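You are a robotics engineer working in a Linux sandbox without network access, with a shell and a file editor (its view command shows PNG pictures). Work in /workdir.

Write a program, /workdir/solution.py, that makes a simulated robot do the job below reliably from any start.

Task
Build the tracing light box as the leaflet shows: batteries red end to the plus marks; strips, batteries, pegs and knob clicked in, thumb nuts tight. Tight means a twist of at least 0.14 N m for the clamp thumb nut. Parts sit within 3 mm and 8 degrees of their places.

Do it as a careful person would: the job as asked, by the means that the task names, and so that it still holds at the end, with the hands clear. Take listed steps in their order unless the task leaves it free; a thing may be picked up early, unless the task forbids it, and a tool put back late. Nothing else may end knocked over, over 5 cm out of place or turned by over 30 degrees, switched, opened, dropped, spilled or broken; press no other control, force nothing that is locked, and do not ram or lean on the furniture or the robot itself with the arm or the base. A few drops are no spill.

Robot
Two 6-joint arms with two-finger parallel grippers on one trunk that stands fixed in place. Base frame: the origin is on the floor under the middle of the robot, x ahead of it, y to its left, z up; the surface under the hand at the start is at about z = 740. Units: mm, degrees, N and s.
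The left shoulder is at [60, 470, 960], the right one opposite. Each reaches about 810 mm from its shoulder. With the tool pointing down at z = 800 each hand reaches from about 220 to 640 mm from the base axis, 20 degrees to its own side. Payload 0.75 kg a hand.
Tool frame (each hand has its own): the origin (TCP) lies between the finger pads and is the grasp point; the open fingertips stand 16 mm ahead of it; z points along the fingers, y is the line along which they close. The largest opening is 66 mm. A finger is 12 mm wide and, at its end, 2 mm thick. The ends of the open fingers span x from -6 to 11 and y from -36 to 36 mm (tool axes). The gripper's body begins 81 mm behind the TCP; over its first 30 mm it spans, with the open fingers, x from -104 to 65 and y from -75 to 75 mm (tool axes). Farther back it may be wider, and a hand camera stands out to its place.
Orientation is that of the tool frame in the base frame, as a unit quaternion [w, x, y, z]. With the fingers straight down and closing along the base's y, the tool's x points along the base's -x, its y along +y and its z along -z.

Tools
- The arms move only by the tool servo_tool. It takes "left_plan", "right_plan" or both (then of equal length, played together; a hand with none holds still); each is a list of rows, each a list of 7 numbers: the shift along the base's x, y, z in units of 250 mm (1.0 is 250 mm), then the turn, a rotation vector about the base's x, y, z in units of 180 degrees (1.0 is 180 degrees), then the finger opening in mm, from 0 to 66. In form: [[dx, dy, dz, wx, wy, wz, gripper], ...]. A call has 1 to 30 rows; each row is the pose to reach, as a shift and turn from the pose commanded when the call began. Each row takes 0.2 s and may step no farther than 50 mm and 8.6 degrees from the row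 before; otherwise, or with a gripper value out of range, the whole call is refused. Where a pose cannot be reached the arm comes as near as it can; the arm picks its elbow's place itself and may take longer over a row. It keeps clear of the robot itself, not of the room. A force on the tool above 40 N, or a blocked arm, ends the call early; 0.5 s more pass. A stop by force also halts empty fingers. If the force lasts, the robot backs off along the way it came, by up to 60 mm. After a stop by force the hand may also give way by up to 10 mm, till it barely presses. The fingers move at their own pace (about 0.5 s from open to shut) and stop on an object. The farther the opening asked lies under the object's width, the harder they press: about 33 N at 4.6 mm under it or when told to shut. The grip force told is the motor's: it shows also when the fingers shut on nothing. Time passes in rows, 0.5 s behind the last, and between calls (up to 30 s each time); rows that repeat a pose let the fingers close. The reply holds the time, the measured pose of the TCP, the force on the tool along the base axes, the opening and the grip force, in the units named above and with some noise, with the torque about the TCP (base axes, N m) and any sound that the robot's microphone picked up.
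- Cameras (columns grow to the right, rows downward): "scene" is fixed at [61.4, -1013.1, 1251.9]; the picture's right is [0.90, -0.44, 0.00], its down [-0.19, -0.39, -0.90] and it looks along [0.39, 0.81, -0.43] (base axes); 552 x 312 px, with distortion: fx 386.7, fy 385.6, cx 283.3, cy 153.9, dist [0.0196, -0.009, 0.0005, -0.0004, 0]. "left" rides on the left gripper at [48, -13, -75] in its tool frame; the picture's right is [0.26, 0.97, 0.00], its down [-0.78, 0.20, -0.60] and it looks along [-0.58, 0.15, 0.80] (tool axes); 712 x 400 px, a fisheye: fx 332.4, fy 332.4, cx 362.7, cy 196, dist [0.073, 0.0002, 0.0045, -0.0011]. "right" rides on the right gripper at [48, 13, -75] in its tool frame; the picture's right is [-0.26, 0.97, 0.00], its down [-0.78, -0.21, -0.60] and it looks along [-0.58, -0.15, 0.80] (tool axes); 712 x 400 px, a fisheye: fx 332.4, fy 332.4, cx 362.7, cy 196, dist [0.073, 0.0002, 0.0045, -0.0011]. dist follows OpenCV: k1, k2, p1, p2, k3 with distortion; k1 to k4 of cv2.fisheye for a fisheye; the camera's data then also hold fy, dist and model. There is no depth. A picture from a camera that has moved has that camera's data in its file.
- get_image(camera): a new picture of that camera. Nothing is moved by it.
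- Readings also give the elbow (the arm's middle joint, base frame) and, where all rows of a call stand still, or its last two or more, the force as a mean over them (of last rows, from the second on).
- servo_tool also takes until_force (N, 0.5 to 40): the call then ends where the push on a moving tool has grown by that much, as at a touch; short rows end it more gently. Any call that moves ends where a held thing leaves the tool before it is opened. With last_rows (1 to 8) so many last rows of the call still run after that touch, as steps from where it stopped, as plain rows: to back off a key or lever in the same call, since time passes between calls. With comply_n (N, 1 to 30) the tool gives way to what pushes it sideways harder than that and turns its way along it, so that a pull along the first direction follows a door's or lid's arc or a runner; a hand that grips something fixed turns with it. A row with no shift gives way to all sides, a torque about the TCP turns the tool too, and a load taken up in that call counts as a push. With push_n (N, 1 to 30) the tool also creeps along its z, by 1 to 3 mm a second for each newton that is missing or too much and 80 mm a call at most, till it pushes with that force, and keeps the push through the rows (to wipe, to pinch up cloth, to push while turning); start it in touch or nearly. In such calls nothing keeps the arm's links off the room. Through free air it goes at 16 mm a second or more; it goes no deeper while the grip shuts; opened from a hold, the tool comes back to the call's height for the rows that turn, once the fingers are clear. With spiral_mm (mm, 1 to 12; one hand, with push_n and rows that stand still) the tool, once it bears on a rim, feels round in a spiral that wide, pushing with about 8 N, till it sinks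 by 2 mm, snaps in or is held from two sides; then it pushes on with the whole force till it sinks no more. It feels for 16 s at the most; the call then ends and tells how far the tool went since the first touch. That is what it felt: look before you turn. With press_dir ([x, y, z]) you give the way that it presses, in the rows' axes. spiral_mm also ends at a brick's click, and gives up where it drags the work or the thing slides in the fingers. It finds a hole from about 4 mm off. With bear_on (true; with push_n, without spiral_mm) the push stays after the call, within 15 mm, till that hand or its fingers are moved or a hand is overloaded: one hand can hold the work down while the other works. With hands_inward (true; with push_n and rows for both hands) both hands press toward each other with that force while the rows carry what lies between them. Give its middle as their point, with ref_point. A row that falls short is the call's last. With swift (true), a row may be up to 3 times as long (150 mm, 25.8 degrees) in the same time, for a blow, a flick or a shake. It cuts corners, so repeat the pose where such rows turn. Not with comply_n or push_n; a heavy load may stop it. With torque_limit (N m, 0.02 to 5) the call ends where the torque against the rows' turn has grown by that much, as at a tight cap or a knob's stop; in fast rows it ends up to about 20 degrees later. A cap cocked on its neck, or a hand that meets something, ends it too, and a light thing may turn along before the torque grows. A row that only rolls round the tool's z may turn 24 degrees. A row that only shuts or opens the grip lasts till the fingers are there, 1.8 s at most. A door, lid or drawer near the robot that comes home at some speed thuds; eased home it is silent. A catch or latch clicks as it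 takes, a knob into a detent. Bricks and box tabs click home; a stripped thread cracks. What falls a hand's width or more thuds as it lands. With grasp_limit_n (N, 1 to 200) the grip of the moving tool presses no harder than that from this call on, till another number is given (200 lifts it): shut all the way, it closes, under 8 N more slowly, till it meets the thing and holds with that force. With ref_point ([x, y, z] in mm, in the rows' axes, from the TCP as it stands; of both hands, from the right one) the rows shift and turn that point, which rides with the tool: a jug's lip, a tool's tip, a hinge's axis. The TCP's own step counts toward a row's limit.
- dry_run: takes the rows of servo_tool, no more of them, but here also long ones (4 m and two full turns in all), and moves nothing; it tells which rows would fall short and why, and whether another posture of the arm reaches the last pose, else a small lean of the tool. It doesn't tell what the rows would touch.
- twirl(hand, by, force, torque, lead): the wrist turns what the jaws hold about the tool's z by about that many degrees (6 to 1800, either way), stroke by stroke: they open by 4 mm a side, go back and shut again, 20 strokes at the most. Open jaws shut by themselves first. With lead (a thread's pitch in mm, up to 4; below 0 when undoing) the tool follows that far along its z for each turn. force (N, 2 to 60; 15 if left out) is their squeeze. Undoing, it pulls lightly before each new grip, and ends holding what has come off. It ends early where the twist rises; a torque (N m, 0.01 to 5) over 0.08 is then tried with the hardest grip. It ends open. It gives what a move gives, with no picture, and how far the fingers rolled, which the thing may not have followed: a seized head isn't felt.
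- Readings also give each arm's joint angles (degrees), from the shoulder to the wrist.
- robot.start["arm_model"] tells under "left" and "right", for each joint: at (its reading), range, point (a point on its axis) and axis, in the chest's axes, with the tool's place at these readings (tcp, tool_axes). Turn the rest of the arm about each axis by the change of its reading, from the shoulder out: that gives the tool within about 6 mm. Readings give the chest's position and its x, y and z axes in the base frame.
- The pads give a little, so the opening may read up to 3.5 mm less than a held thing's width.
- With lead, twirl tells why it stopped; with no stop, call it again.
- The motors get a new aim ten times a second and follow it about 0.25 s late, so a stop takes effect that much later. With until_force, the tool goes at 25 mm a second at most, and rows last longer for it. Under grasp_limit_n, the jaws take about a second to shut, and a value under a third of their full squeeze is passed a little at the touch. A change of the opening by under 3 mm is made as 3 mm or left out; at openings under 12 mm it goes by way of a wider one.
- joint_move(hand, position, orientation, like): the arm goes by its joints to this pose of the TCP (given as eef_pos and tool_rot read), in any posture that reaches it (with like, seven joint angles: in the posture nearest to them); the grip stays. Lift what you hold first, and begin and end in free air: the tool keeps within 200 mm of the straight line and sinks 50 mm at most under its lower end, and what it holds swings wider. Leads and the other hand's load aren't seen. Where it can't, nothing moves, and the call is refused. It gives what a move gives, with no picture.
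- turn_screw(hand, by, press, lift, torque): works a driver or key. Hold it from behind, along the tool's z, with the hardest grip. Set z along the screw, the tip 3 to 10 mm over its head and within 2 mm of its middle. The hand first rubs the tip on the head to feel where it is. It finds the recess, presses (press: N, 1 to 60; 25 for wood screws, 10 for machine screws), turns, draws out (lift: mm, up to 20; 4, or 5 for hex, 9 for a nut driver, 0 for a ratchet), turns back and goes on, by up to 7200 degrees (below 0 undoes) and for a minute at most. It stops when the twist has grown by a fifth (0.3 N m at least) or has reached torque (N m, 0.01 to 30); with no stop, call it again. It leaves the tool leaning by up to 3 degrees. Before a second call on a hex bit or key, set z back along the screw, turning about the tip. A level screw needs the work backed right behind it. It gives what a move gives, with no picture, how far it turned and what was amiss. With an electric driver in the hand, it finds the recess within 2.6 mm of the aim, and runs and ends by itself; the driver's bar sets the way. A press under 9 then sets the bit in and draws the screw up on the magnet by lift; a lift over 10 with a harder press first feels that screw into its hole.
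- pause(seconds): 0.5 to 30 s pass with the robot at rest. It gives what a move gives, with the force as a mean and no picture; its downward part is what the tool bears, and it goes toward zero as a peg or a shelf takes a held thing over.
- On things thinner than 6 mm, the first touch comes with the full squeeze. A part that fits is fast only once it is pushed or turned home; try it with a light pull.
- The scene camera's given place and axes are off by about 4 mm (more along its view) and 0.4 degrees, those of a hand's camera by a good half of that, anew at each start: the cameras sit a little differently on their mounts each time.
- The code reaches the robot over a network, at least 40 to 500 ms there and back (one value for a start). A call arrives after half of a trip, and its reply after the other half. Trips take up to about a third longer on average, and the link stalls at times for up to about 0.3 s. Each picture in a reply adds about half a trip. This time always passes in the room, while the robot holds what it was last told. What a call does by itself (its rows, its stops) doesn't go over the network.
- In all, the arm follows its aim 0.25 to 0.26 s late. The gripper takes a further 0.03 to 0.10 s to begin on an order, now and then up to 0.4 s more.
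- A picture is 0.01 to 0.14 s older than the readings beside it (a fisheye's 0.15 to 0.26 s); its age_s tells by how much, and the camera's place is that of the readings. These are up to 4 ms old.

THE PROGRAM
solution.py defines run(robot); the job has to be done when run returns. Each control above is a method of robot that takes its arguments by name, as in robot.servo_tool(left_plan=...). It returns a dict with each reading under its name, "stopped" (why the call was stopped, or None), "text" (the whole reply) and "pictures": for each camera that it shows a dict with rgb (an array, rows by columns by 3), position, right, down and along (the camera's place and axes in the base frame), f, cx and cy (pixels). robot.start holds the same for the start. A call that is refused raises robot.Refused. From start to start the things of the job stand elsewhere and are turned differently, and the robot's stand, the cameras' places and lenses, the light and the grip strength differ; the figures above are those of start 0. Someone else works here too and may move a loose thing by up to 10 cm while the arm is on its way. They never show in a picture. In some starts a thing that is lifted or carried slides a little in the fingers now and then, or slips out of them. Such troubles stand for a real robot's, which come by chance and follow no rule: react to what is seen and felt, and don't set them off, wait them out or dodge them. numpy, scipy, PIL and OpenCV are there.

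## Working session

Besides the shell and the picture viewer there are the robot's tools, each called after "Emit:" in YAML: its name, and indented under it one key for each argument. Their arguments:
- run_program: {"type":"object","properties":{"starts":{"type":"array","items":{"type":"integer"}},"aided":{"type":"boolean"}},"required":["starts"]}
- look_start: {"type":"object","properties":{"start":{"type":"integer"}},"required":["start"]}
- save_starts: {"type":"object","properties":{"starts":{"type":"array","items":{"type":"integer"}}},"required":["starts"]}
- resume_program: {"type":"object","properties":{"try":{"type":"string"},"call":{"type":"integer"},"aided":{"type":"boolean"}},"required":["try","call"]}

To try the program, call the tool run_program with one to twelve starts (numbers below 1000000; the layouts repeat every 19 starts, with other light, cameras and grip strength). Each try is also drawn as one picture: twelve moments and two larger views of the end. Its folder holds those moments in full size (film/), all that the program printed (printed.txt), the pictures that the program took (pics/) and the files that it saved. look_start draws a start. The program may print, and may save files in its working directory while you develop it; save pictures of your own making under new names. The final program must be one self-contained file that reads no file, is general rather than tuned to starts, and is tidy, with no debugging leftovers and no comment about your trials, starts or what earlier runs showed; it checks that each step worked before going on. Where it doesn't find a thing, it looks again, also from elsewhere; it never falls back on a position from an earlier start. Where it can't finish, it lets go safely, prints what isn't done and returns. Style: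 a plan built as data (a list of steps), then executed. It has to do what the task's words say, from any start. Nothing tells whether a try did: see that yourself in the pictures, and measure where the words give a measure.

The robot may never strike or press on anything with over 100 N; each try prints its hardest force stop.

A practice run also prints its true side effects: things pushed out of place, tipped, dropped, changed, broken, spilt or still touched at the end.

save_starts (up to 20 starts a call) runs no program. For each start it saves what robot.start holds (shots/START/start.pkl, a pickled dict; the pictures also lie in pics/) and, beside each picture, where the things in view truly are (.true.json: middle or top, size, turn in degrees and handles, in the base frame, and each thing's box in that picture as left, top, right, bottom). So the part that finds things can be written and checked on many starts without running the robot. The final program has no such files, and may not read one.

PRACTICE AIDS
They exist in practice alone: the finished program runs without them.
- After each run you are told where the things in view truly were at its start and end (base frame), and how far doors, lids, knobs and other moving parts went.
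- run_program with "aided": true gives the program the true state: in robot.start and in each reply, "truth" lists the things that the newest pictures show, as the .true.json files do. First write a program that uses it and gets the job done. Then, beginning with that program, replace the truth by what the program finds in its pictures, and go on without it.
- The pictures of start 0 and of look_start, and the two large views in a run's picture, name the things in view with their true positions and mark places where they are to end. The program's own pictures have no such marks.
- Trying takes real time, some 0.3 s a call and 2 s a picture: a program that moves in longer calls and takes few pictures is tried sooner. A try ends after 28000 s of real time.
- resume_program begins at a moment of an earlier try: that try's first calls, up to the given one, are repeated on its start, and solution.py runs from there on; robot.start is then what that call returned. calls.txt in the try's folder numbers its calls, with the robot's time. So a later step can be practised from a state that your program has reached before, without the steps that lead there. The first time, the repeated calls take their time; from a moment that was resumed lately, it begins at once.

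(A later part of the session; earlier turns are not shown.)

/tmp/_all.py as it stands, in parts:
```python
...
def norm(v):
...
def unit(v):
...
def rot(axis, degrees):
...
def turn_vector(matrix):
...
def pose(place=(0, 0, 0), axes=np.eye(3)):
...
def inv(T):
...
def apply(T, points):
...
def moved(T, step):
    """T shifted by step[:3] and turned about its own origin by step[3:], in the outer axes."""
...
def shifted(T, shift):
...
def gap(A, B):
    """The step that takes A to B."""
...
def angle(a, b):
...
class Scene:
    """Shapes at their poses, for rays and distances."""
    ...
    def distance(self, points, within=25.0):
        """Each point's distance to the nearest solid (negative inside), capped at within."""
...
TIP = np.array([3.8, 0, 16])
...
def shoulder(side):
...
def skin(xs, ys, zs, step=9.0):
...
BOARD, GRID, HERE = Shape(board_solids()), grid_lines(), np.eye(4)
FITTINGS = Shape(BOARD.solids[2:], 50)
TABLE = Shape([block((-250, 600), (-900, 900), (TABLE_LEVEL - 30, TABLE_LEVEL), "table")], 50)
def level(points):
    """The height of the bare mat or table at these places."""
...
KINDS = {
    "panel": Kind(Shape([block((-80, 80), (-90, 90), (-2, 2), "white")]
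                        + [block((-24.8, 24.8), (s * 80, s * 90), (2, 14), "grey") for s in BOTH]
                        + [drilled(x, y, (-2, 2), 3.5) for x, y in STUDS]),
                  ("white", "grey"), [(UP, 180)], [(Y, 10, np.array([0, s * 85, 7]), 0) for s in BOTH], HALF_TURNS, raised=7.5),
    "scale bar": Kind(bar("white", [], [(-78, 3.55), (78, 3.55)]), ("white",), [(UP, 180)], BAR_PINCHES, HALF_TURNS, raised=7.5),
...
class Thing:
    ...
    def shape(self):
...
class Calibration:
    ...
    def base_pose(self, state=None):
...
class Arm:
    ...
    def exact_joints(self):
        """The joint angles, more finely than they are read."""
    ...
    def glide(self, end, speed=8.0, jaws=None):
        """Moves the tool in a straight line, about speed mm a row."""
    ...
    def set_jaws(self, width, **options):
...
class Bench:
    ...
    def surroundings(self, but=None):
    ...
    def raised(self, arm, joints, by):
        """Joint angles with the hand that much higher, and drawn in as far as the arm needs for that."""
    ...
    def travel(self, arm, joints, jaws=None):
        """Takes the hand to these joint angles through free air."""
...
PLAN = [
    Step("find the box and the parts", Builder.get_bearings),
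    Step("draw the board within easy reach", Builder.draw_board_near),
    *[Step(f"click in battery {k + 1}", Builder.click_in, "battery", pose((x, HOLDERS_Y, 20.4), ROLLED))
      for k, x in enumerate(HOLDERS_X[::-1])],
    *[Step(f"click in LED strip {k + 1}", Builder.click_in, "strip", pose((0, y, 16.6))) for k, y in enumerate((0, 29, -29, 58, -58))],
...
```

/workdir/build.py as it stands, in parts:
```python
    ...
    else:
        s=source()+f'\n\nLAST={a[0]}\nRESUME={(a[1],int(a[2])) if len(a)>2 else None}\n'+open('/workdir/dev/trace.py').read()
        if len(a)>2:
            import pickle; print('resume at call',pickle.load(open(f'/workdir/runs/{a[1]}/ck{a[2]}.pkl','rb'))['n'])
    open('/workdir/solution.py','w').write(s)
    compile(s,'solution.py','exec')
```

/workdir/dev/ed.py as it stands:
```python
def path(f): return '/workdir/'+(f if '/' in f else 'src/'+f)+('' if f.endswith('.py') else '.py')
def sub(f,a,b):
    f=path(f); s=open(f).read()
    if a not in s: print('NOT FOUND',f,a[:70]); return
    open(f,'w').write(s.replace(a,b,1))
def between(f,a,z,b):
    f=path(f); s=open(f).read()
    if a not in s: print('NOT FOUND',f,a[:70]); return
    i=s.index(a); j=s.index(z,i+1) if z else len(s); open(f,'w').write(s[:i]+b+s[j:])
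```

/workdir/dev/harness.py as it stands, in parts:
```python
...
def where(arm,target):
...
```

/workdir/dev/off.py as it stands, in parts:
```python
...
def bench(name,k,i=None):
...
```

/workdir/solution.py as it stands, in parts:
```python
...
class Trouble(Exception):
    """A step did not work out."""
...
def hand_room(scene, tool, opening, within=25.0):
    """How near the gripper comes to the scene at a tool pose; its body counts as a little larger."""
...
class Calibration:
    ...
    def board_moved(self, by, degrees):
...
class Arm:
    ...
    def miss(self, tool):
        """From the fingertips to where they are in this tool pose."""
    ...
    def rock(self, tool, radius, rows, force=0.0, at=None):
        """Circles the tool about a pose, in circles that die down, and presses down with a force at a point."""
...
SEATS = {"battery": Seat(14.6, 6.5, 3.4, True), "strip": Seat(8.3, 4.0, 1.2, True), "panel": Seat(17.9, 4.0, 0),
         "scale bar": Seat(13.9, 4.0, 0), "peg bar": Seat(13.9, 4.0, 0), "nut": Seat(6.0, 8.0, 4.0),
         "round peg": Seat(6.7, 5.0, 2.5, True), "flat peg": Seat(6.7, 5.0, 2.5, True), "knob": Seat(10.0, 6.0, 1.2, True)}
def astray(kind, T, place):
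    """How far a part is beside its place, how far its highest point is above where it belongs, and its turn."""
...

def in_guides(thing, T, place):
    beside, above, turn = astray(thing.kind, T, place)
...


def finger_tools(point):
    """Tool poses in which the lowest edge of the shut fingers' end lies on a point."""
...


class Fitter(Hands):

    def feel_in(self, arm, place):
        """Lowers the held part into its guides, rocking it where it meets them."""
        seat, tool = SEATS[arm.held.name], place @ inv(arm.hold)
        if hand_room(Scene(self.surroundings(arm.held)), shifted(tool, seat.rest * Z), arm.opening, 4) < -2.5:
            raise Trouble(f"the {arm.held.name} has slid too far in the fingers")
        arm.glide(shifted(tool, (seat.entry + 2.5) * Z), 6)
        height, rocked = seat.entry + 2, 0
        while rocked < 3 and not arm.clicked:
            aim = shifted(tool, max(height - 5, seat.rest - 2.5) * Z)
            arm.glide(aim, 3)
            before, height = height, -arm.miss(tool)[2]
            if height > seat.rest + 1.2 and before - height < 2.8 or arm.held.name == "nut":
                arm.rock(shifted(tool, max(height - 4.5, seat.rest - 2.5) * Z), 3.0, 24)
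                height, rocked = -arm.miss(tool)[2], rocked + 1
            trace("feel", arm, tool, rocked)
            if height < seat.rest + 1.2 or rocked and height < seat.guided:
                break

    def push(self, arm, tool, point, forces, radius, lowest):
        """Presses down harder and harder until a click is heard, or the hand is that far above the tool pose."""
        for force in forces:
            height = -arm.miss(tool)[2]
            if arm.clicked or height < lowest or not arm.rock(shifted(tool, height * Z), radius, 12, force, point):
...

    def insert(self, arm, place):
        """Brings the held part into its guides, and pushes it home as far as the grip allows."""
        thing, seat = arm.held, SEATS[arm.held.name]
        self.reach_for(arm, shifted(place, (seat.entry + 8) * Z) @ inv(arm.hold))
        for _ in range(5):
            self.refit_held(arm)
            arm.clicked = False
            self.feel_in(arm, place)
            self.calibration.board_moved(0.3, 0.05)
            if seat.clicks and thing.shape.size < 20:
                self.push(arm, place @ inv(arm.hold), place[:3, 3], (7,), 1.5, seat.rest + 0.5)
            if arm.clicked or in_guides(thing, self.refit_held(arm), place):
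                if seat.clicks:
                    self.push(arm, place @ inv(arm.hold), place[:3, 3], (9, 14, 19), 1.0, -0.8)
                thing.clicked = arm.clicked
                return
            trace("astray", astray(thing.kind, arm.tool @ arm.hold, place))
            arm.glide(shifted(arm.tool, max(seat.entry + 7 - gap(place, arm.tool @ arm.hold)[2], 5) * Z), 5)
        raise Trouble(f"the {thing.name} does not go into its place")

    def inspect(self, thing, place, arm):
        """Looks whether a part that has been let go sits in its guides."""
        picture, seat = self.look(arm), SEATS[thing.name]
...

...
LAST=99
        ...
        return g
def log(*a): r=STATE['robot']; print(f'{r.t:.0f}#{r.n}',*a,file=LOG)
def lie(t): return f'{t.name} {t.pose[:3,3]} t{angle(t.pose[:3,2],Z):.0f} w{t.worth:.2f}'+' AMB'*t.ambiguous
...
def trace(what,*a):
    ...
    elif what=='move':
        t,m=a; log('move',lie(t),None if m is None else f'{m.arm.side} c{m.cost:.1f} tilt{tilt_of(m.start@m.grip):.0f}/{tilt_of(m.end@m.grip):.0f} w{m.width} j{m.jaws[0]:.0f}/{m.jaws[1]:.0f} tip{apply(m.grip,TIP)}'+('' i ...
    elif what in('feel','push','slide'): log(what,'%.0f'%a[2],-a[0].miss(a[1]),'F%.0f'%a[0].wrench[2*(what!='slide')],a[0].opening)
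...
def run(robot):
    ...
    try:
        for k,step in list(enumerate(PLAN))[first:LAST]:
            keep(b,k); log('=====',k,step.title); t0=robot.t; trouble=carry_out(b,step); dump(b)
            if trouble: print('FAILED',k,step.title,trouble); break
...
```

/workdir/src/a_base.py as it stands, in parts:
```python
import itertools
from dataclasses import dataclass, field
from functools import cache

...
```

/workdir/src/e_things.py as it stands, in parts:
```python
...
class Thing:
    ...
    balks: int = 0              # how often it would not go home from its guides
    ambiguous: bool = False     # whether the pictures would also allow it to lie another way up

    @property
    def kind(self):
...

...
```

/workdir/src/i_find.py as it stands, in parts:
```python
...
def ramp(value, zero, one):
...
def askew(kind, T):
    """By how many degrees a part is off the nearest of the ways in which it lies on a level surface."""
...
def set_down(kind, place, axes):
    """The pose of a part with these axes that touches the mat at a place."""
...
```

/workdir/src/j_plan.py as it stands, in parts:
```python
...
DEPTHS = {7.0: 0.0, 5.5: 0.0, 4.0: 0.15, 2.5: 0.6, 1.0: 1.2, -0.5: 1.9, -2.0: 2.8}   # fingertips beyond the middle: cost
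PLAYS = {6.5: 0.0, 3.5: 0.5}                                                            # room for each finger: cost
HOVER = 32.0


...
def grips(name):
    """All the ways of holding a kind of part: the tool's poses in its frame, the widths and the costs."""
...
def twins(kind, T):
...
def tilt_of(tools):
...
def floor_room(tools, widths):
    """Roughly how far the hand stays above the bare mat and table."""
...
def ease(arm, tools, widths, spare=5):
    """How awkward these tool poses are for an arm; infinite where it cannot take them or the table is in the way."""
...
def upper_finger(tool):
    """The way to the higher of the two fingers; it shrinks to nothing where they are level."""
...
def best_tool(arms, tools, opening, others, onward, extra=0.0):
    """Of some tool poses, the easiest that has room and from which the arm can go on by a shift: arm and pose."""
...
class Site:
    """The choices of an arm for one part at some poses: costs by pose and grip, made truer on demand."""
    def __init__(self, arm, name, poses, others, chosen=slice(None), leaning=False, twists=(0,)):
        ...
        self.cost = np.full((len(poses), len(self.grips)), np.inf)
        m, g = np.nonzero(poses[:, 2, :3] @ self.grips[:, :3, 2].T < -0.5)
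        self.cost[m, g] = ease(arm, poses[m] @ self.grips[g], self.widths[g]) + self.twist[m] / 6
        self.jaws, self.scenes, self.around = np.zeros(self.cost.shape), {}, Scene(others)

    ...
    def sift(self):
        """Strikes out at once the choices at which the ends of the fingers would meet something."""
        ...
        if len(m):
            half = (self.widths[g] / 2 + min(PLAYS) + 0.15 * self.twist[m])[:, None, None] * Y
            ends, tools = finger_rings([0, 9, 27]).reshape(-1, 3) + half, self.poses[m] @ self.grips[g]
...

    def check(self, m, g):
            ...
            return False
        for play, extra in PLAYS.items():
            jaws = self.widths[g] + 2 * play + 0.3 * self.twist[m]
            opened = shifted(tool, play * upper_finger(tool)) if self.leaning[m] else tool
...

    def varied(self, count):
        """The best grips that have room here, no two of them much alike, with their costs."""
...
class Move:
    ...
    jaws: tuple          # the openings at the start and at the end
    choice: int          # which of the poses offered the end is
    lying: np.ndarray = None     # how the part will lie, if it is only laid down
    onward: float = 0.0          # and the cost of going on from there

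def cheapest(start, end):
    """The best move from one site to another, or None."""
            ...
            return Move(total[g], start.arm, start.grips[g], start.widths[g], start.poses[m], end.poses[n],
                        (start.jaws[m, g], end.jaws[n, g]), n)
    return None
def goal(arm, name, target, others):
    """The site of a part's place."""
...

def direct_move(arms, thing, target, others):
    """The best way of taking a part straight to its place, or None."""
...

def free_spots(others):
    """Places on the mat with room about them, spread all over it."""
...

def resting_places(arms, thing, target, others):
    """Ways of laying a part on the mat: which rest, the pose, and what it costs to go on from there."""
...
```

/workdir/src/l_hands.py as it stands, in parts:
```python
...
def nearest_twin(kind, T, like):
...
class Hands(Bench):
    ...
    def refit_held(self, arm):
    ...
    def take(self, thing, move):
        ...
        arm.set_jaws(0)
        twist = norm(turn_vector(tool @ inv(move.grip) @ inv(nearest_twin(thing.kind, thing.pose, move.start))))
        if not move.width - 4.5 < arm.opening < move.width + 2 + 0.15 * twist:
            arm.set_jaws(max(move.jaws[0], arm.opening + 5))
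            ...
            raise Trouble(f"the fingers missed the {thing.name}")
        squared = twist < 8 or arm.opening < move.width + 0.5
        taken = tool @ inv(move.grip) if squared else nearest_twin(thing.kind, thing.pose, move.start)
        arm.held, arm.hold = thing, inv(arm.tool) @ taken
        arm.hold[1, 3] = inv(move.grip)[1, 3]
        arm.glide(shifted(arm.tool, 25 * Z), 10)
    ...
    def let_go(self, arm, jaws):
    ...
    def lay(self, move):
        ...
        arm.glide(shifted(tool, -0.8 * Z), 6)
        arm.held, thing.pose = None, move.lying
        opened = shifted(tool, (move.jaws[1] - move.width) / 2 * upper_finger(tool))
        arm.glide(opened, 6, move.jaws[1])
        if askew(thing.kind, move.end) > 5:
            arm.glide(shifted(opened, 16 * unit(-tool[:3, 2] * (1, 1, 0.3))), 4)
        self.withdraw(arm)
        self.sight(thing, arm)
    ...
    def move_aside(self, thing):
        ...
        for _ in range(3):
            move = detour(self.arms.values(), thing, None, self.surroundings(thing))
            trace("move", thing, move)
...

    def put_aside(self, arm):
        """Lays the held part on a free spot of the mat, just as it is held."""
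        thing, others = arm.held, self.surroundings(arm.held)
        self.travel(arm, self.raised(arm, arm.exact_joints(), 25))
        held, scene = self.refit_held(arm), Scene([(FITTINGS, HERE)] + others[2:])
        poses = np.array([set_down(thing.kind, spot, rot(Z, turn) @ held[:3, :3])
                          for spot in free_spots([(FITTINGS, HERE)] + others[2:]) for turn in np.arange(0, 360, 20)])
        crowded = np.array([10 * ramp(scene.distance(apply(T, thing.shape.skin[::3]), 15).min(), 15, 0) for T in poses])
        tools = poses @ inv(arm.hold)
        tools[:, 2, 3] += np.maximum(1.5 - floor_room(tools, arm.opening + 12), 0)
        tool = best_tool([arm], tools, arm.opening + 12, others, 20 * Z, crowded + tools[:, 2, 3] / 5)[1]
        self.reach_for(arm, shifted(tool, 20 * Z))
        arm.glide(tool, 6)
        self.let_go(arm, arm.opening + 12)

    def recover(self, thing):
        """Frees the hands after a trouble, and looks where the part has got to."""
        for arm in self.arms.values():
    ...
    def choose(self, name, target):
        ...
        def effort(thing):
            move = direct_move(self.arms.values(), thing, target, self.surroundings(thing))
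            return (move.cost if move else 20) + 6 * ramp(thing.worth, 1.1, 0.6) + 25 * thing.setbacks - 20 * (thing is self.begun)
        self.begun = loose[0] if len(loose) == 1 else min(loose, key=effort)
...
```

```bash
cd /workdir && cat > /tmp/e.py <<'E'
from ed import *
between('j_plan','def direct_move','def free_spots','''def direct_move(goals, name, lying, others):
    """The best way of taking a part straight to one of the sites of its place, or None."""
    moves = [cheapest(Site(end.arm, name, twins(KINDS[name], lying), others).sift(), end) for end in goals]
    return min(filter(None, moves), key=lambda move: move.cost, default=None)


@cache
def leans(name, rest):
    """The turns from a way of lying out of which a part falls back into it, each with a cost."""
    kind, found = KINDS[name], [(np.eye(3), 0.0)]
    axes = kind.rests[rest][0]
    for line in (X, -X, Y, -Y):
        heights = np.array([set_down(kind, X, rot(line, a) @ axes)[2, 3] for a in range(60)])
        tipping = int(np.argmax(np.diff(heights[::2], append=-1) < 0)) * 2
        if heights.max() - heights[0] > 1 and heights[tipping] - heights[0] < 6:
            angles = {min(tipping - margin, most) for margin, most in ((4, 40), (8, 35), (12, 30), (22, 18))}
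            found += [(rot(line, a), 0.3 + a / 60 + 6 / (tipping - a)) for a in angles if a > 8]
    return found


''')
between('j_plan','def resting_places',None,'''def resting_places(arms, thing, goals, others):
    """Ways of laying a part on the mat: which rest, the pose, its cost, and the cost of going on, at worst and at best."""
    kind, standing = thing.kind, [(FITTINGS, HERE)] + [body for body in others if body[0] not in (BOARD, TABLE)]
    scene, found = Scene(standing), []
    for spot, (rest, (axes, period)) in itertools.product(free_spots(standing), enumerate(kind.rests)):
        for turn in np.arange(0, max(period, 1), 20):
            T = set_down(kind, spot, rot(Z, turn) @ axes)
            outline = apply(T, kind.shape.skin[::3])
            room = scene.distance(outline, 30).min() if kind.shape.size > 20 else scene.distance(T[None, :3, 3], 45)[0] - kind.shape.size
            if room > 7 and (level(outline + 0.2 * (outline - spot)) == 0).all():
                found.append((rest, T, 1.5 * ramp(room, 20, 7) if goals else 15 * ramp(room, 28, 7)))
    rests, poses, own_cost = (np.array(column) for column in zip(*found))
    for T in thing.laid + [thing.pose]:
        alike = np.einsum("nij,tij->nt", poses[:, :3, :3], twins(kind, T)[:, :3, :3]).max(1) > 2.7
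        own_cost += 3 * alike * (np.linalg.norm(poses[:, :3, 3] - T[:3, 3], axis=1) < 30)
    middle = np.mean([apply(arm.calibration.base_pose(), shoulder(arm.side)) for arm in arms], axis=0) + 280 * X
    worst = 25 + 12 * (poses[:, 2, 2] < -0.7) + 6 * (rests > 0) + np.linalg.norm((poses[:, :3, 3] - middle)[:, :2], axis=1) / 40
    best = worst.copy()
    for site, rest in itertools.product(map(copy, goals), set(rests)):
        own, tools = rests == rest, twins(kind, set_down(kind, X, kind.rests[rest][0]))[:, None] @ site.grips
        lying_cost = np.where(floor_room(tools, site.widths + 8) > 0.4, (tilt_of(tools) / 38) ** 2, np.inf)
        site.cost, site.jaws = site.cost + lying_cost.min(0), site.jaws.copy()
        for g, cost in zip(*site.varied(8)):
            for twin in twins(kind, HERE)[np.isfinite(lying_cost[:, g])]:
                there = ease(site.arm, poses[own] @ (twin @ site.grips[g]), site.widths[g] + 8, 9)
                best[own] = np.minimum(best[own], there + cost - lying_cost[:, g].min())
    return rests, poses, own_cost, worst, best


def laying_sites(arm, thing, others, twists, rests, lying, costs):
    """An arm's sites for taking a part and for laying it down, and which resting place each choice leads to."""
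    kind, start = thing.kind, twins(thing.kind, thing.pose)
    chosen = Site(arm, thing.name, start, others, twists=twists).sift().varied(22)[0]
    if not len(chosen):
        return None
    chosen = np.union1d(chosen, (chosen - chosen % len(DEPTHS))[:, None] + SHALLOW)
    far = np.linalg.norm(lying[:, :3, 3] - apply(arm.calibration.base_pose(), shoulder(arm.side)), axis=1)
    order, offers = (costs + np.maximum(far - 560, 0) / 25).argsort(), []
    for k in np.concatenate([order[rests[order] == rest][:50] for rest in set(rests)]):
        axes = kind.rests[rests[k]][0]
        for lean, cost in leans(thing.name, rests[k]):
            T = set_down(kind, lying[k, :3, 3], lying[k, :3, :3] @ axes.T @ lean @ axes)
            offers += [(k, twin, cost) for twin in twins(kind, T)[::3 if kind.round else 1]]
    which, poses, leaning = (np.array(column) for column in zip(*offers))
    end = Site(arm, thing.name, poses, others, chosen, leaning > 0)
    end.cost += (leaning + costs[which])[:, None]
    return Site(arm, thing.name, start, others, chosen, twists=twists).sift(), end.sift(), which


def detour(arms, thing, goals, others):
    """The best move that lays a part down where it can be taken better (without goals: out of the way), or None."""
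    rests, lying, own_cost, worst, onward = resting_places(arms, thing, goals, others)
    for twists in TWISTS[thing.shape.size > 30]:
        sites = list(filter(None, (laying_sites(arm, thing, others, twists, rests, lying, own_cost + onward) for arm in arms)))
        for checks in range(25, -1, -1):
            moves = [(move, which[move.choice]) for start, end, which in sites if (move := cheapest(start, end))]
            if not moves:
                break
            move, k = min(moves, key=lambda entry: entry[0].cost)
            direct = direct_move(goals, thing.name, lying[k], others) if onward[k] < worst[k] else None
            dearer = (direct.cost if direct else worst[k]) - onward[k]
            if dearer < 1 or not checks:
                return replace(move, lying=lying[k], onward=own_cost[k] + onward[k] + dearer, cost=move.cost + dearer)
            onward[k] += dearer
            for _, end, which in sites:
                end.cost[which == k] += dearer
    return None


def next_move(arms, thing, target, others, choosy):
    """Straight to the place, or by a detour where that cannot be or (if choosy) is clearly the harder way."""
    goals = [goal(arm, thing.name, target, others) for arm in arms]
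    direct = direct_move(goals, thing.name, thing.pose, others)
    if direct and (direct.cost < 5.5 or not choosy):
        return direct
    around = detour(arms, thing, goals, others)
    if direct and around and direct.cost < 1.5 + around.onward + 0.3 * (around.cost - around.onward):
        return direct
    return around or direct
''')
sub('j_plan','''HOVER = 32.0
''','''SHALLOW = (4, 6)                                                                        # which depths allow a steep tilt
TWISTS = [[(0, -15, 15, -30, 30), (-45, 45)], [(0, -12, 12), (-25, 25, -40, 40)]]       # for short and for long parts
HOVER = 32.0
''')
sub('j_plan','''        for play, extra in PLAYS.items():
            jaws''','''        for play, extra in [(min(PLAYS), 0.0)] if self.leaning[m] else PLAYS.items():
            jaws''')
sub('j_plan','''            half = (self.widths[g] / 2 + min(PLAYS) + 0.15 * self.twist[m])[:, None, None] * Y''','''            half = (self.widths[g] / 2 + min(PLAYS) * ~self.leaning[m] + 0.15 * self.twist[m])[:, None, None] * Y''')
sub('a_base','''from dataclasses import dataclass, field
''','''from copy import copy
from dataclasses import dataclass, field, replace
''')
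sub('e_things','''    ambiguous: bool = False     # whether the pictures would also allow it to lie another way up
''','''    ambiguous: bool = False     # whether the pictures would also allow it to lie another way up
    laid: list = field(default_factory=list)    # how it has been laid down so far
''')
sub('l_hands','detour(self.arms.values(), thing, None, self.surroundings(thing))','detour(self.arms.values(), thing, [], self.surroundings(thing))')
sub('l_hands','''            move = direct_move(self.arms.values(), thing, target, self.surroundings(thing))
''','''            others = self.surroundings(thing)
            move = direct_move([goal(arm, name, target, others) for arm in self.arms.values()], name, thing.pose, others)
''')
sub('l_hands','''        arm.held, thing.pose = None, move.lying
        opened = shifted(tool, (move.jaws[1] - move.width) / 2 * upper_finger(tool))
        arm.glide(opened, 6, move.jaws[1])
        if askew(thing.kind, move.end) > 5:
            arm.glide(shifted(opened, 16 * unit(-tool[:3, 2] * (1, 1, 0.3))), 4)
''','''        arm.held, thing.pose, thing.laid = None, move.lying, thing.laid + [move.lying]
        arm.set_jaws(move.jaws[1])
        if move.leaning:
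            arm.glide(shifted(arm.tool, 16 * unit(-tool[:3, 2] * (1, 1, 0.3))), 3)
''')
sub('j_plan','''    choice: int          # which of the poses offered the end is
''','''    choice: int          # which of the poses offered the end is
    leaning: bool        # whether the part is still to fall from there
''')
sub('j_plan','(start.jaws[m, g], end.jaws[n, g]), n)','(start.jaws[m, g], end.jaws[n, g]), n, end.leaning[n])')
sub('l_hands','''        squared = twist < 8 or arm.opening < move.width + 0.5
        taken = tool @ inv(move.grip) if squared else nearest_twin(thing.kind, thing.pose, move.start)
        arm.held, arm.hold = thing, inv(arm.tool) @ taken
''','''        jammed = np.clip((arm.opening - move.width + 0.5) / 0.2 / twist, 0, 1) if twist > 8 else 0
        arm.held, arm.hold = thing, inv(arm.tool) @ moved(squared, jammed * gap(squared, lying))
''')
sub('l_hands','''        twist = norm(turn_vector(tool @ inv(move.grip) @ inv(nearest_twin(thing.kind, thing.pose, move.start))))
''','''        squared, lying = tool @ inv(move.grip), nearest_twin(thing.kind, thing.pose, move.start)
        twist = norm(gap(squared, lying)[3:])
''')
between('l_hands','    def put_aside','    def recover','''    def put_aside(self, arm):
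        """Lays the held part on a free spot of the mat, as it is held or with the hand more upright."""
        thing, others = arm.held, self.surroundings(arm.held)
        self.travel(arm, self.raised(arm, arm.exact_joints(), 25))
        held, standing = self.refit_held(arm), [(FITTINGS, HERE)] + others[2:]
        scene, ahead = Scene(standing), arm.tool[:3, 2]
        ways = list(itertools.product(np.arange(0, tilt_of(arm.tool) + 1, 20), free_spots(standing), np.arange(0, 360, 20)))
        poses = np.array([set_down(thing.kind, spot, rot(Z, turn) @ rot(np.cross(Z, ahead), raised) @ held[:3, :3]) for raised, spot, turn in ways])
        costs = np.array([way[0] / 4 + 10 * ramp(scene.distance(apply(T, thing.shape.skin[::3]), 15).min(), 15, 0) for way, T in zip(ways, poses)])
        tools = poses @ inv(arm.hold)
        tools[:, 2, 3] += np.maximum(1.5 - floor_room(tools, arm.opening + 12), 0)
        tool = best_tool([arm], tools, arm.opening + 12, others, 20 * Z, costs + tools[:, 2, 3] / 5)[1]
        self.reach_for(arm, shifted(tool, 20 * Z))
        arm.glide(tool, 6)
        self.let_go(arm, arm.opening + 12)

''')
E
./py /tmp/e.py
cat > /tmp/t4.py <<'E'
from off import *
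import resource
np.set_printoptions(precision=1,suppress=True,linewidth=200)
def show(t,m): return None if m is None else f'{m.arm.side} c{m.cost:.1f} tilt{tilt_of(m.start@m.grip):.0f}/{tilt_of(m.end@m.grip):.0f} w{m.width} j{m.jaws[0]:.0f}/{m.jaws[1]:.0f} tip{apply(m.grip,TIP)}'+('' if m.lying is None else f' LAY{m.lying[:2,3]} t{angle(m.lying[:3,2],Z):.0f} lean{askew(t.kind,m.end):.0f} on{m.onward:.1f}')
def chain(run,step,i=None,which=0):
    b=bench(run,step,i); st=PLAN[step]
    t=[t for t in b.things if t.name==st.part and not t.built_in][which]
    print(run,step,t.name,t.pose[:3,3],'t%.0f'%angle(t.pose[:3,2],Z))
    for n in range(5):
        t0=time.time(); m=next_move(b.arms.values(),t,st.place,b.surroundings(t),n<2); print('   ',show(t,m),'%.1fs'%(time.time()-t0),resource.getrusage(0).ru_maxrss//1000)
        if m is None or m.lying is None: break
        t.pose=m.lying; t.laid.append(m.lying)
if __name__=='__main__':
    chain('023_45',10); chain('023_45',10,183); chain('023_27',10); chain('023_25',18); chain('023_20',19); chain('023_20',20); chain('023_45',6)
E
./py /tmp/t4.py
```

```text
023_45 10 strip [ 132.6 -390.    -3.3] t90
    right c11.2 tilt0/52 w13 j26/20 tip[-0. -1.  0.] LAY[-160. -153.] t0 lean38 on3.0 1.3s 413
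    left c3.0 tilt15/15 w12 j25/25 tip[ 0.6  0.  -2.4] 0.0s 413
023_45 10 strip [-160.  -153.     6.5] t180
    right c38.8 tilt5/50 w12 j25/19 tip[0.1 0.  1. ] LAY[-160. -153.] t90 lean40 on32.6 1.7s 538
    right c10.1 tilt0/52 w13 j26/20 tip[-25.   1.   0.] LAY[-160. -153.] t0 lean38 on3.0 1.4s 538
    left c3.0 tilt15/15 w12 j25/25 tip[ 0.6  0.  -2.4] 0.0s 538
023_27 10 strip [ 216.8 -265.5   -3.5] t88
    right c46.2 tilt35/35 w13 j38/26 tip[-0.6  0.8  0. ] LAY[-120.  -49.] t90 lean0 on31.3 0.6s 538
    right c11.1 tilt0/52 w13 j26/20 tip[-25.  -1.   0.] LAY[  48. -289.] t0 lean38 on4.0 2.2s 538
    right c4.0 tilt15/15 w12 j25/25 tip[ 0.6  0.  -2.4] 0.0s 538
023_25 18 round peg [-220.   -81.2    5.9] t94
    left c8.6 tilt6/10 w12 j25/25 tip[ 0.  -2.5  0.4] LAY[-72. 303.] t90 lean0 on7.1 5.9s 2028
    left c7.1 tilt50/40 w12 j25/25 tip[ 0.  -0.6 -0.8] 2.6s 2028
023_20 19 flat peg [-152.    60.2    3.9] t90
    left c11.8 tilt5/5 w18.0 j31/31 tip[-1.   0.  -0.1] LAY[-72. 303.] t90 lean0 on9.7 1.8s 2028
    left c9.7 tilt50/40 w18.0 j31/31 tip[1.3 0.  1.5] 1.2s 2028
023_20 20 flat peg [-218.4   73.1    3.6] t91
    right c11.2 tilt2/0 w18.0 j31/31 tip[1. 0. 0.] LAY[ -40. -337.] t90 lean0 on8.7 1.8s 2028
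    right c8.7 tilt50/40 w18.0 j31/31 tip[1.3 0.  1.5] 1.3s 2028
023_45 6 strip [-196.9 -293.7    7. ] t1
    right c2.3 tilt1/0 w12 j25/25 tip[ 0.  0. -4.] LAY[-160. -153.] t0 lean0 on1.4 1.8s 2028
    left c1.4 tilt10/10 w12 j25/25 tip[ 0.4  0.  -2.5] 0.0s 2028
```

```bash
cd /workdir && cat > /tmp/e.py <<'E'
from ed import *
sub('j_plan','end.sift(), which','end, which')
sub('j_plan','min(PLAYS) * ~self.leaning[m] +','min(PLAYS) +')
sub('j_plan','''        m, g = np.nonzero(poses[:, 2, :3] @ self.grips[:, :3, 2].T < -0.5)
        self.cost[m, g] = ease(arm, poses[m] @ self.grips[g], self.widths[g]) + self.twist[m] / 6
''','''        downward = np.array(np.nonzero(poses[:, 2, :3] @ self.grips[:, :3, 2].T < -0.5))
        for m, g in np.array_split(downward, downward.size // 20000 + 1, axis=1):
            self.cost[m, g] = ease(arm, poses[m] @ self.grips[g], self.widths[g]) + self.twist[m] / 6
''')
E
./py /tmp/e.py; ./py /tmp/t4.py; ./lg 023_45 10 | grep -B3 None | head -20
```

```text
023_45 10 strip [ 132.6 -390.    -3.3] t90
    right c11.2 tilt0/52 w13 j26/20 tip[-0. -1.  0.] LAY[-160. -153.] t0 lean38 on3.0 0.8s 152
    left c3.0 tilt15/15 w12 j25/25 tip[ 0.6  0.  -2.4] 0.0s 152
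023_45 10 strip [-160.  -153.     6.5] t180
    right c38.8 tilt5/50 w12 j25/19 tip[0.1 0.  1. ] LAY[-160. -153.] t90 lean40 on32.6 0.8s 152
    right c10.1 tilt0/52 w13 j26/20 tip[-25.   1.   0.] LAY[-160. -153.] t0 lean38 on3.0 0.9s 152
    left c3.0 tilt15/15 w12 j25/25 tip[ 0.6  0.  -2.4] 0.0s 152
023_27 10 strip [ 216.8 -265.5   -3.5] t88
    right c46.2 tilt35/35 w13 j38/26 tip[-0.6  0.8  0. ] LAY[-120.  -49.] t90 lean0 on31.3 0.6s 152
    right c11.1 tilt0/52 w13 j26/20 tip[-25.  -1.   0.] LAY[  48. -289.] t0 lean38 on4.0 1.2s 152
    right c4.0 tilt15/15 w12 j25/25 tip[ 0.6  0.  -2.4] 0.0s 152
023_25 18 round peg [-220.   -81.2    5.9] t94
    left c8.6 tilt6/10 w12 j25/25 tip[ 0.  -2.5  0.4] LAY[-72. 303.] t90 lean0 on7.1 1.6s 152
    left c7.1 tilt50/40 w12 j25/25 tip[ 0.  -0.6 -0.8] 1.3s 152
023_20 19 flat peg [-152.    60.2    3.9] t90
    left c11.8 tilt5/5 w18.0 j31/31 tip[-1.   0.  -0.1] LAY[-72. 303.] t90 lean0 on9.7 1.1s 152
    left c9.7 tilt50/40 w18.0 j31/31 tip[1.3 0.  1.5] 0.9s 152
023_20 20 flat peg [-218.4   73.1    3.6] t91
    right c11.2 tilt2/0 w18.0 j31/31 tip[1. 0. 0.] LAY[ -40. -337.] t90 lean0 on8.7 1.2s 152
    right c8.7 tilt50/40 w18.0 j31/31 tip[1.3 0.  1.5] 0.7s 152
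023_45 6 strip [-196.9 -293.7    7. ] t1
    right c2.3 tilt1/0 w12 j25/25 tip[ 0.  0. -4.] LAY[-160. -153.] t0 lean0 on1.4 0.6s 152
    left c1.4 tilt10/10 w12 j25/25 tip[ 0.4  0.  -2.5] 0.0s 152
```

```bash
cd /workdir && for r in 20 21 24; do ./lg 023_$r 14 17 | grep -E "=====|feel|astray|inspect|first turn|strokes"; done | head -90
```

```text
1264#641 ===== 14 screw on thumb nut 1
1289#652 feel 1 [-0.4 -0.8 3.6] F-1 19.8
1289#653 first turn 105
1302#660 inspect [0.8 5.2 2. ] w1.36 f0.45 p154 m0.55
1302#660 strokes right 15 120.0 -36.0
1435#698 ===== 15 screw on thumb nut 2
1468#710 feel 1 [3.8 -0.1 6.9] F3 18.7
1468#711 astray [3.4 7.1 0.2]
1480#716 feel 1 [3. -0.1 7.1] F1 18.7
1480#717 astray [2.9 7.2 0.2]
1492#722 feel 1 [2.9 0.8 8.2] F1 18.7
1500#724 feel 2 [2.3 -0.8 7.2] F1 18.7
1500#725 astray [2.3 7.3 0.8]
1512#730 feel 1 [4.2 -1.4 7.1] F1 18.7
1512#731 astray [4.3 7.3 0.9]
1525#736 feel 1 [3.8 0.8 7. ] F2 18.7
1525#737 astray [3.5 7.3 1.2]
1569#761 feel 1 [0.1 -0. 5.2] F2 18.7
1569#762 first turn 63
1580#769 inspect [0.6 5.9 1.6] w1.54 f0.62 p180 m0.53
1580#769 strokes left 30 12.0 -90.0
1800#828 ===== 16 screw on thumb nut 3
1831#840 feel 1 [0.5 -0.6 4.2] F-1 19.4
1831#841 first turn 175
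1846#848 inspect [1. 3.6 0.1] w1.32 f0.46 p199 m0.61
1846#848 strokes right 0 171.0 -69.0
1990#886 ===== 17 screw on thumb nut 4
2023#899 feel 1 [1.1 0.3 3.1] F0 18.4
2023#900 astray [1.9 5. 3. ]
2036#905 feel 1 [2. -2. 4.7] F1 18.4
2036#906 first turn 161
2050#913 inspect [0.7 3.5 3.3] w1.43 f0.56 p211 m0.68
2050#913 strokes left 0 72.0 -168.0
2136#1084 ===== 14 screw on thumb nut 1
2163#1096 feel 1 [1.4 -0.2 3.8] F2 18.6
2163#1097 first turn 105
2175#1104 inspect [0.6 5.6 1.3] w1.43 f0.52 p237 m0.59
2175#1104 strokes right 10 120.0 -36.0
2315#1142 ===== 15 screw on thumb nut 2
2348#1154 feel 1 [1.6 -0.4 5.4] F5 18.7
2348#1155 first turn 63
2358#1162 inspect [0.1 5.1 1.7] w1.53 f0.57 p250 m0.50
2358#1162 strokes left 35 12.0 -84.0
2539#1213 ===== 16 screw on thumb nut 3
2570#1225 feel 1 [0.5 -0.5 4.2] F0 18.6
2570#1226 first turn 175
2584#1233 inspect [0.8 3.7 0.3] w1.34 f0.46 p267 m0.71
2584#1233 strokes right 0 171.0 -69.0
2721#1271 ===== 17 screw on thumb nut 4
2756#1284 feel 1 [0.8 -0.4 3.5] F2 18.6
2756#1285 first turn 175
2770#1292 inspect [0.5 3.4 5.2] w1.43 f0.60 p277 m0.73
2770#1292 strokes left 0 72.0 -168.0
683#349 ===== 14 screw on thumb nut 1
707#360 feel 1 [-0.6 0.2 3.9] F1 18.6
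707#361 first turn 182
721#368 inspect [0.8 3.8 0.4] w1.24 f0.48 p83 m0.52
721#368 strokes right 0 156.0 -84.0
845#406 ===== 15 screw on thumb nut 2
875#418 feel 1 [-0. 1.4 5.7] F-0 18.7
875#419 first turn 56
885#426 inspect [0.2 5.3 1.2] w1.51 f0.55 p93 m0.66
885#426 strokes left 40 0.0 -90.0
1042#477 ===== 16 screw on thumb nut 3
1071#489 feel 1 [0.1 -0.4 3.2] F-0 18.5
1071#490 first turn 182
1085#497 inspect [0.3 3.2 1.3] w1.40 f0.47 p110 m0.69
1085#497 strokes right 0 165.0 -75.0
1213#535 ===== 17 screw on thumb nut 4
1303#572 feel 1 [1.2 0.3 4.7] F-2 18.5
1303#573 astray [2.3 4.8 2.5]
1314#578 feel 1 [0.9 -0.1 4.2] F-0 18.5
1314#579 first turn 126
1327#586 inspect [1.1 3.5 0.6] w1.45 f0.56 p128 m0.53
1327#586 strokes left 0 69.0 -171.0
```

```bash
cd /workdir && cat > /tmp/e.py <<'E'
from ed import *
between('m_seat','def in_guides','def finger_tools','''def in_guides(thing, T, place, slack=0.5):
    beside, above, turn = astray(thing.kind, T, place)
    return beside < (1.6 if thing.name == "nut" else 2.5) and above < SEATS[thing.name].guided + slack and turn < (10 if thing.shape.size < 20 else 6)


''')
between('m_seat','    def feel_in','    def push','''    def feel_in(self, arm, place):
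        """Lowers the held part into its guides; where it meets them, it is rocked under a light push."""
        thing, seat, tool = arm.held, SEATS[arm.held.name], place @ inv(arm.hold)
        if hand_room(Scene(self.surroundings(thing)), shifted(tool, seat.rest * Z), arm.opening, 4) < -2.5:
            raise Trouble(f"the {thing.name} has slid too far in the fingers")
        arm.glide(shifted(tool, (seat.entry + 2.5) * Z), 6)
        before, height = np.inf, seat.entry + 2
        while before - height > 2.8 and height > seat.rest + 1.2:
            arm.glide(shifted(tool, max(height - 5, seat.rest - 2.5) * Z), 3)
            before, height = height, -arm.miss(tool)[2]
            trace("feel", arm, tool, 0)
        correction = np.zeros(3)
        for force in np.array([1, 1.3, 1.6]) * np.clip(50 / thing.shape.size, 1.5, 3.0):
            if arm.clicked or height < seat.rest + 1.2 and thing.name != "nut":
                break
            arm.rock(shifted(tool, height * Z + correction), 3.0, 24, force, place[:3, 3])
            correction, height = correction + 0.7 * arm.miss(tool) * (1, 1, 0), -arm.miss(tool)[2]
            trace("feel", arm, tool, force)
            if height < min(seat.guided, seat.entry - 0.3):
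                break

''')
between('m_seat','    def insert','    def inspect','''    def insert(self, arm, place):
        """Brings the held part into its guides, and pushes it home as far as the grip allows."""
        thing, seat = arm.held, SEATS[arm.held.name]
        self.reach_for(arm, shifted(place, (seat.entry + 8) * Z) @ inv(arm.hold))
        for _ in range(5):
            self.refit_held(arm)
            arm.clicked = False
            self.feel_in(arm, place)
            self.calibration.board_moved(0.3, 0.05)
            felt = self.refit_held(arm)
            if seat.clicks and in_guides(thing, felt, place, 2.8 if thing.shape.size < 20 else 0.5):
                self.push(arm, place @ inv(arm.hold), place[:3, 3], (8, 13, 19), 1.2, -0.8)
                if not (arm.clicked or in_guides(thing, felt, place)):
                    felt = self.refit_held(arm)
            thing.clicked = seat.clicks and arm.clicked
            if thing.clicked or in_guides(thing, felt, place):
                return
            trace("astray", astray(thing.kind, felt, place))
            arm.glide(shifted(arm.tool, max(seat.entry + 7 - gap(place, felt)[2], 5) * Z), 5)
        raise Trouble(f"the {thing.name} does not go into its place")

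''')
sub('dev/trace',"for k,step in list(enumerate(PLAN))[first:LAST]:\n","for k,step in list(enumerate(PLAN))[first:]:\n            if k not in STEPS: continue\n")
sub('/workdir/build'.replace('/workdir/','./'),"f'\\n\\nLAST={a[0]}\\n","f'\\n\\nSTEPS={[k for p in a[0].split(\",\") for k in range(int(p.split(\"-\")[0]),int(p.split(\"-\")[-1])+1)]}\\n")
sub('dev/trace',"print(f'{r.t:.0f}","print(f'{r.t:.0f}")
sub('dev/trace',"f' LAY{m.lying[:2,3]} lean{askew(t.kind,m.end):.0f}'","f' LAY{m.lying[:2,3]} t{angle(m.lying[:3,2],Z):.0f} lean{askew(t.kind,m.end):.0f} on{m.onward:.0f}'")
E
./py /tmp/e.py; python build.py 10 023_start45 10; tail -75 solution.py | head -5; grep -n "^STEPS" solution.py
```

```text
resume at call 401
    builder = Builder(robot)
    for k, step in enumerate(PLAN):
        trouble = carry_out(builder, step)
        if trouble:
            for last in PLAN[-2:]:
2453:STEPS=[10]
```

Emit:
resume_program:
  try: "023_start45"
  call: 401

```text
start 45: the program ran to its end; ended at 914 s after 40 calls; force stops 0; side effects: none; picture: runs/024_start45/film.png
truly, at the start (base frame, mm): diffuser panel middle [508.0, 356.0, 765.0], turned 81.0 degrees; peg bar middle [385.0, 315.0, 761.0], turned -90.0 degrees; scale bar middle [325.0, 315.0, 761.0], turned -90.0 degrees; battery middle [312.0, -340.0, 752.0], turned -95.0 degrees; battery middle [504.0, -398.0, 747.0], turned 83.0 degrees; battery middle [366.0, -89.0, 756.0], turned -41.0 degrees; battery middle [351.0, -310.0, 756.0], turned -109.0 degrees; led strip middle [502.0, -201.0, 755.0], turned -180.0 degrees; led strip middle [308.0, -204.0, 755.0], turned 175.0 degrees; led strip middle [516.0, -349.0, 746.0], turned 92.0 degrees; led strip middle [606.0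, -298.0, 755.0], turned 164.0 degrees; led strip middle [634.0, -174.0, 746.0], turned 177.0 degrees; clamp thumb nut middle [381.0, 150.0, 755.0], turned -102.0 degrees; clamp thumb nut middle [396.0, 107.0, 755.0], turned 29.0 degrees; clamp thumb nut middle [542.0, 221.0, 755.0], turned 159.0 degrees; clamp thumb nut middle [389.0, 21.0, 755.0], turned -139.0 degrees
truly, at the end (base frame, mm): diffuser panel middle [471.0, 358.0, 765.0], turned 80.0 degrees; peg bar middle [347.0, 319.0, 761.0], turned -91.0 degrees; scale bar middle [287.0, 319.0, 761.0], turned -91.0 degrees; battery middle [436.0, -42.0, 770.0], turned -90.0 degrees; battery middle [496.0, -43.0, 770.0], turned -90.0 degrees; battery middle [526.0, -43.0, 770.0], turned -90.0 degrees; battery middle [466.0, -42.0, 770.0], turned -90.0 degrees; led strip middle [464.0, 122.0, 766.0], turned -90.0 degrees; led strip middle [464.0, 93.0, 766.0], turned -90.0 degrees; led strip middle [463.0, 64.0, 766.0], turned -91.0 degrees; led strip middle [463.0, 35.0, 766.0], turned 90.0 degrees; led strip middle [464.0, 151.0, 766.0], turned -91.0 degrees; clamp thumb nut middle [341.0, 154.0, 755.0], turned -102.0 degrees; clamp thumb nut middle [355.0, 111.0, 755.0], turned 28.0 degrees; clamp thumb nut middle [503.0, 223.0, 755.0], turned 159.0 degrees; clamp thumb nut middle [348.0, 25.0, 755.0], turned -140.0 degrees
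done
```

```bash
cd /workdir && ./lg 024_45 10; python build.py 0-1,6-13,18-20
```

```text
825#401 ===== 10 click in LED strip 5
825#401 move strip [132.6 -390. -3.3] t90 w1.12 right c11.2 tilt0/52 w13 j26/20 tip[-0. -1. 0.] LAY[-160. -153.] t0 lean38 on3
836#404 refit strip [132.8 -391.3 -3.5] t91 w1.42 p0 m0.68
840#406 miss [0.4 -0.2 0.1]
853#411 held 0.64 [0.7 0.4 0.8 0.1 -1.2 0.3] p1 m0.66 o 11.9
864#418 refit strip [-154.9 -156.7 7. ] t4 w1.57 p2 m0.54
864#418 move strip [-154.9 -156.7 7. ] t4 w1.57 left c3.6 tilt16/15 w12 j25/25 tip[0.6 0. -2.4]
876#421 refit strip [-155.1 -156.7 7.5] t1 w1.62 p3 m0.67
880#423 miss [-0.2 0.1 0.9]
891#428 held 0.42 [0.1 0. 1.8 0.1 -1.2 0.1] p4 m0.57 o 10.8
895#430 feel 0 [0. 0.5 6.3] F1 10.8
897#431 feel 0 [0.3 0. 2. ] F0 10.8
897#432 held 0.45 [0.1 -0. -0.2 0.1 0.3 -0. ] p5 m0.57 o 10.8
900#433 push 8 [0.3 0.7 0.7] F6 10.8
904#434 push 13 [0.3 1. 0.6] F11 10.8
907#435 > heard: snap
907#435 push 19 [0.4 0.4 -0.6] F14 10.8
914#441 inspect [1. 2.8 1.4] w1.33 f0.47 p6 m0.61
```

```bash
cd /workdir && python build.py 0-23
```

```text
(no output)
```

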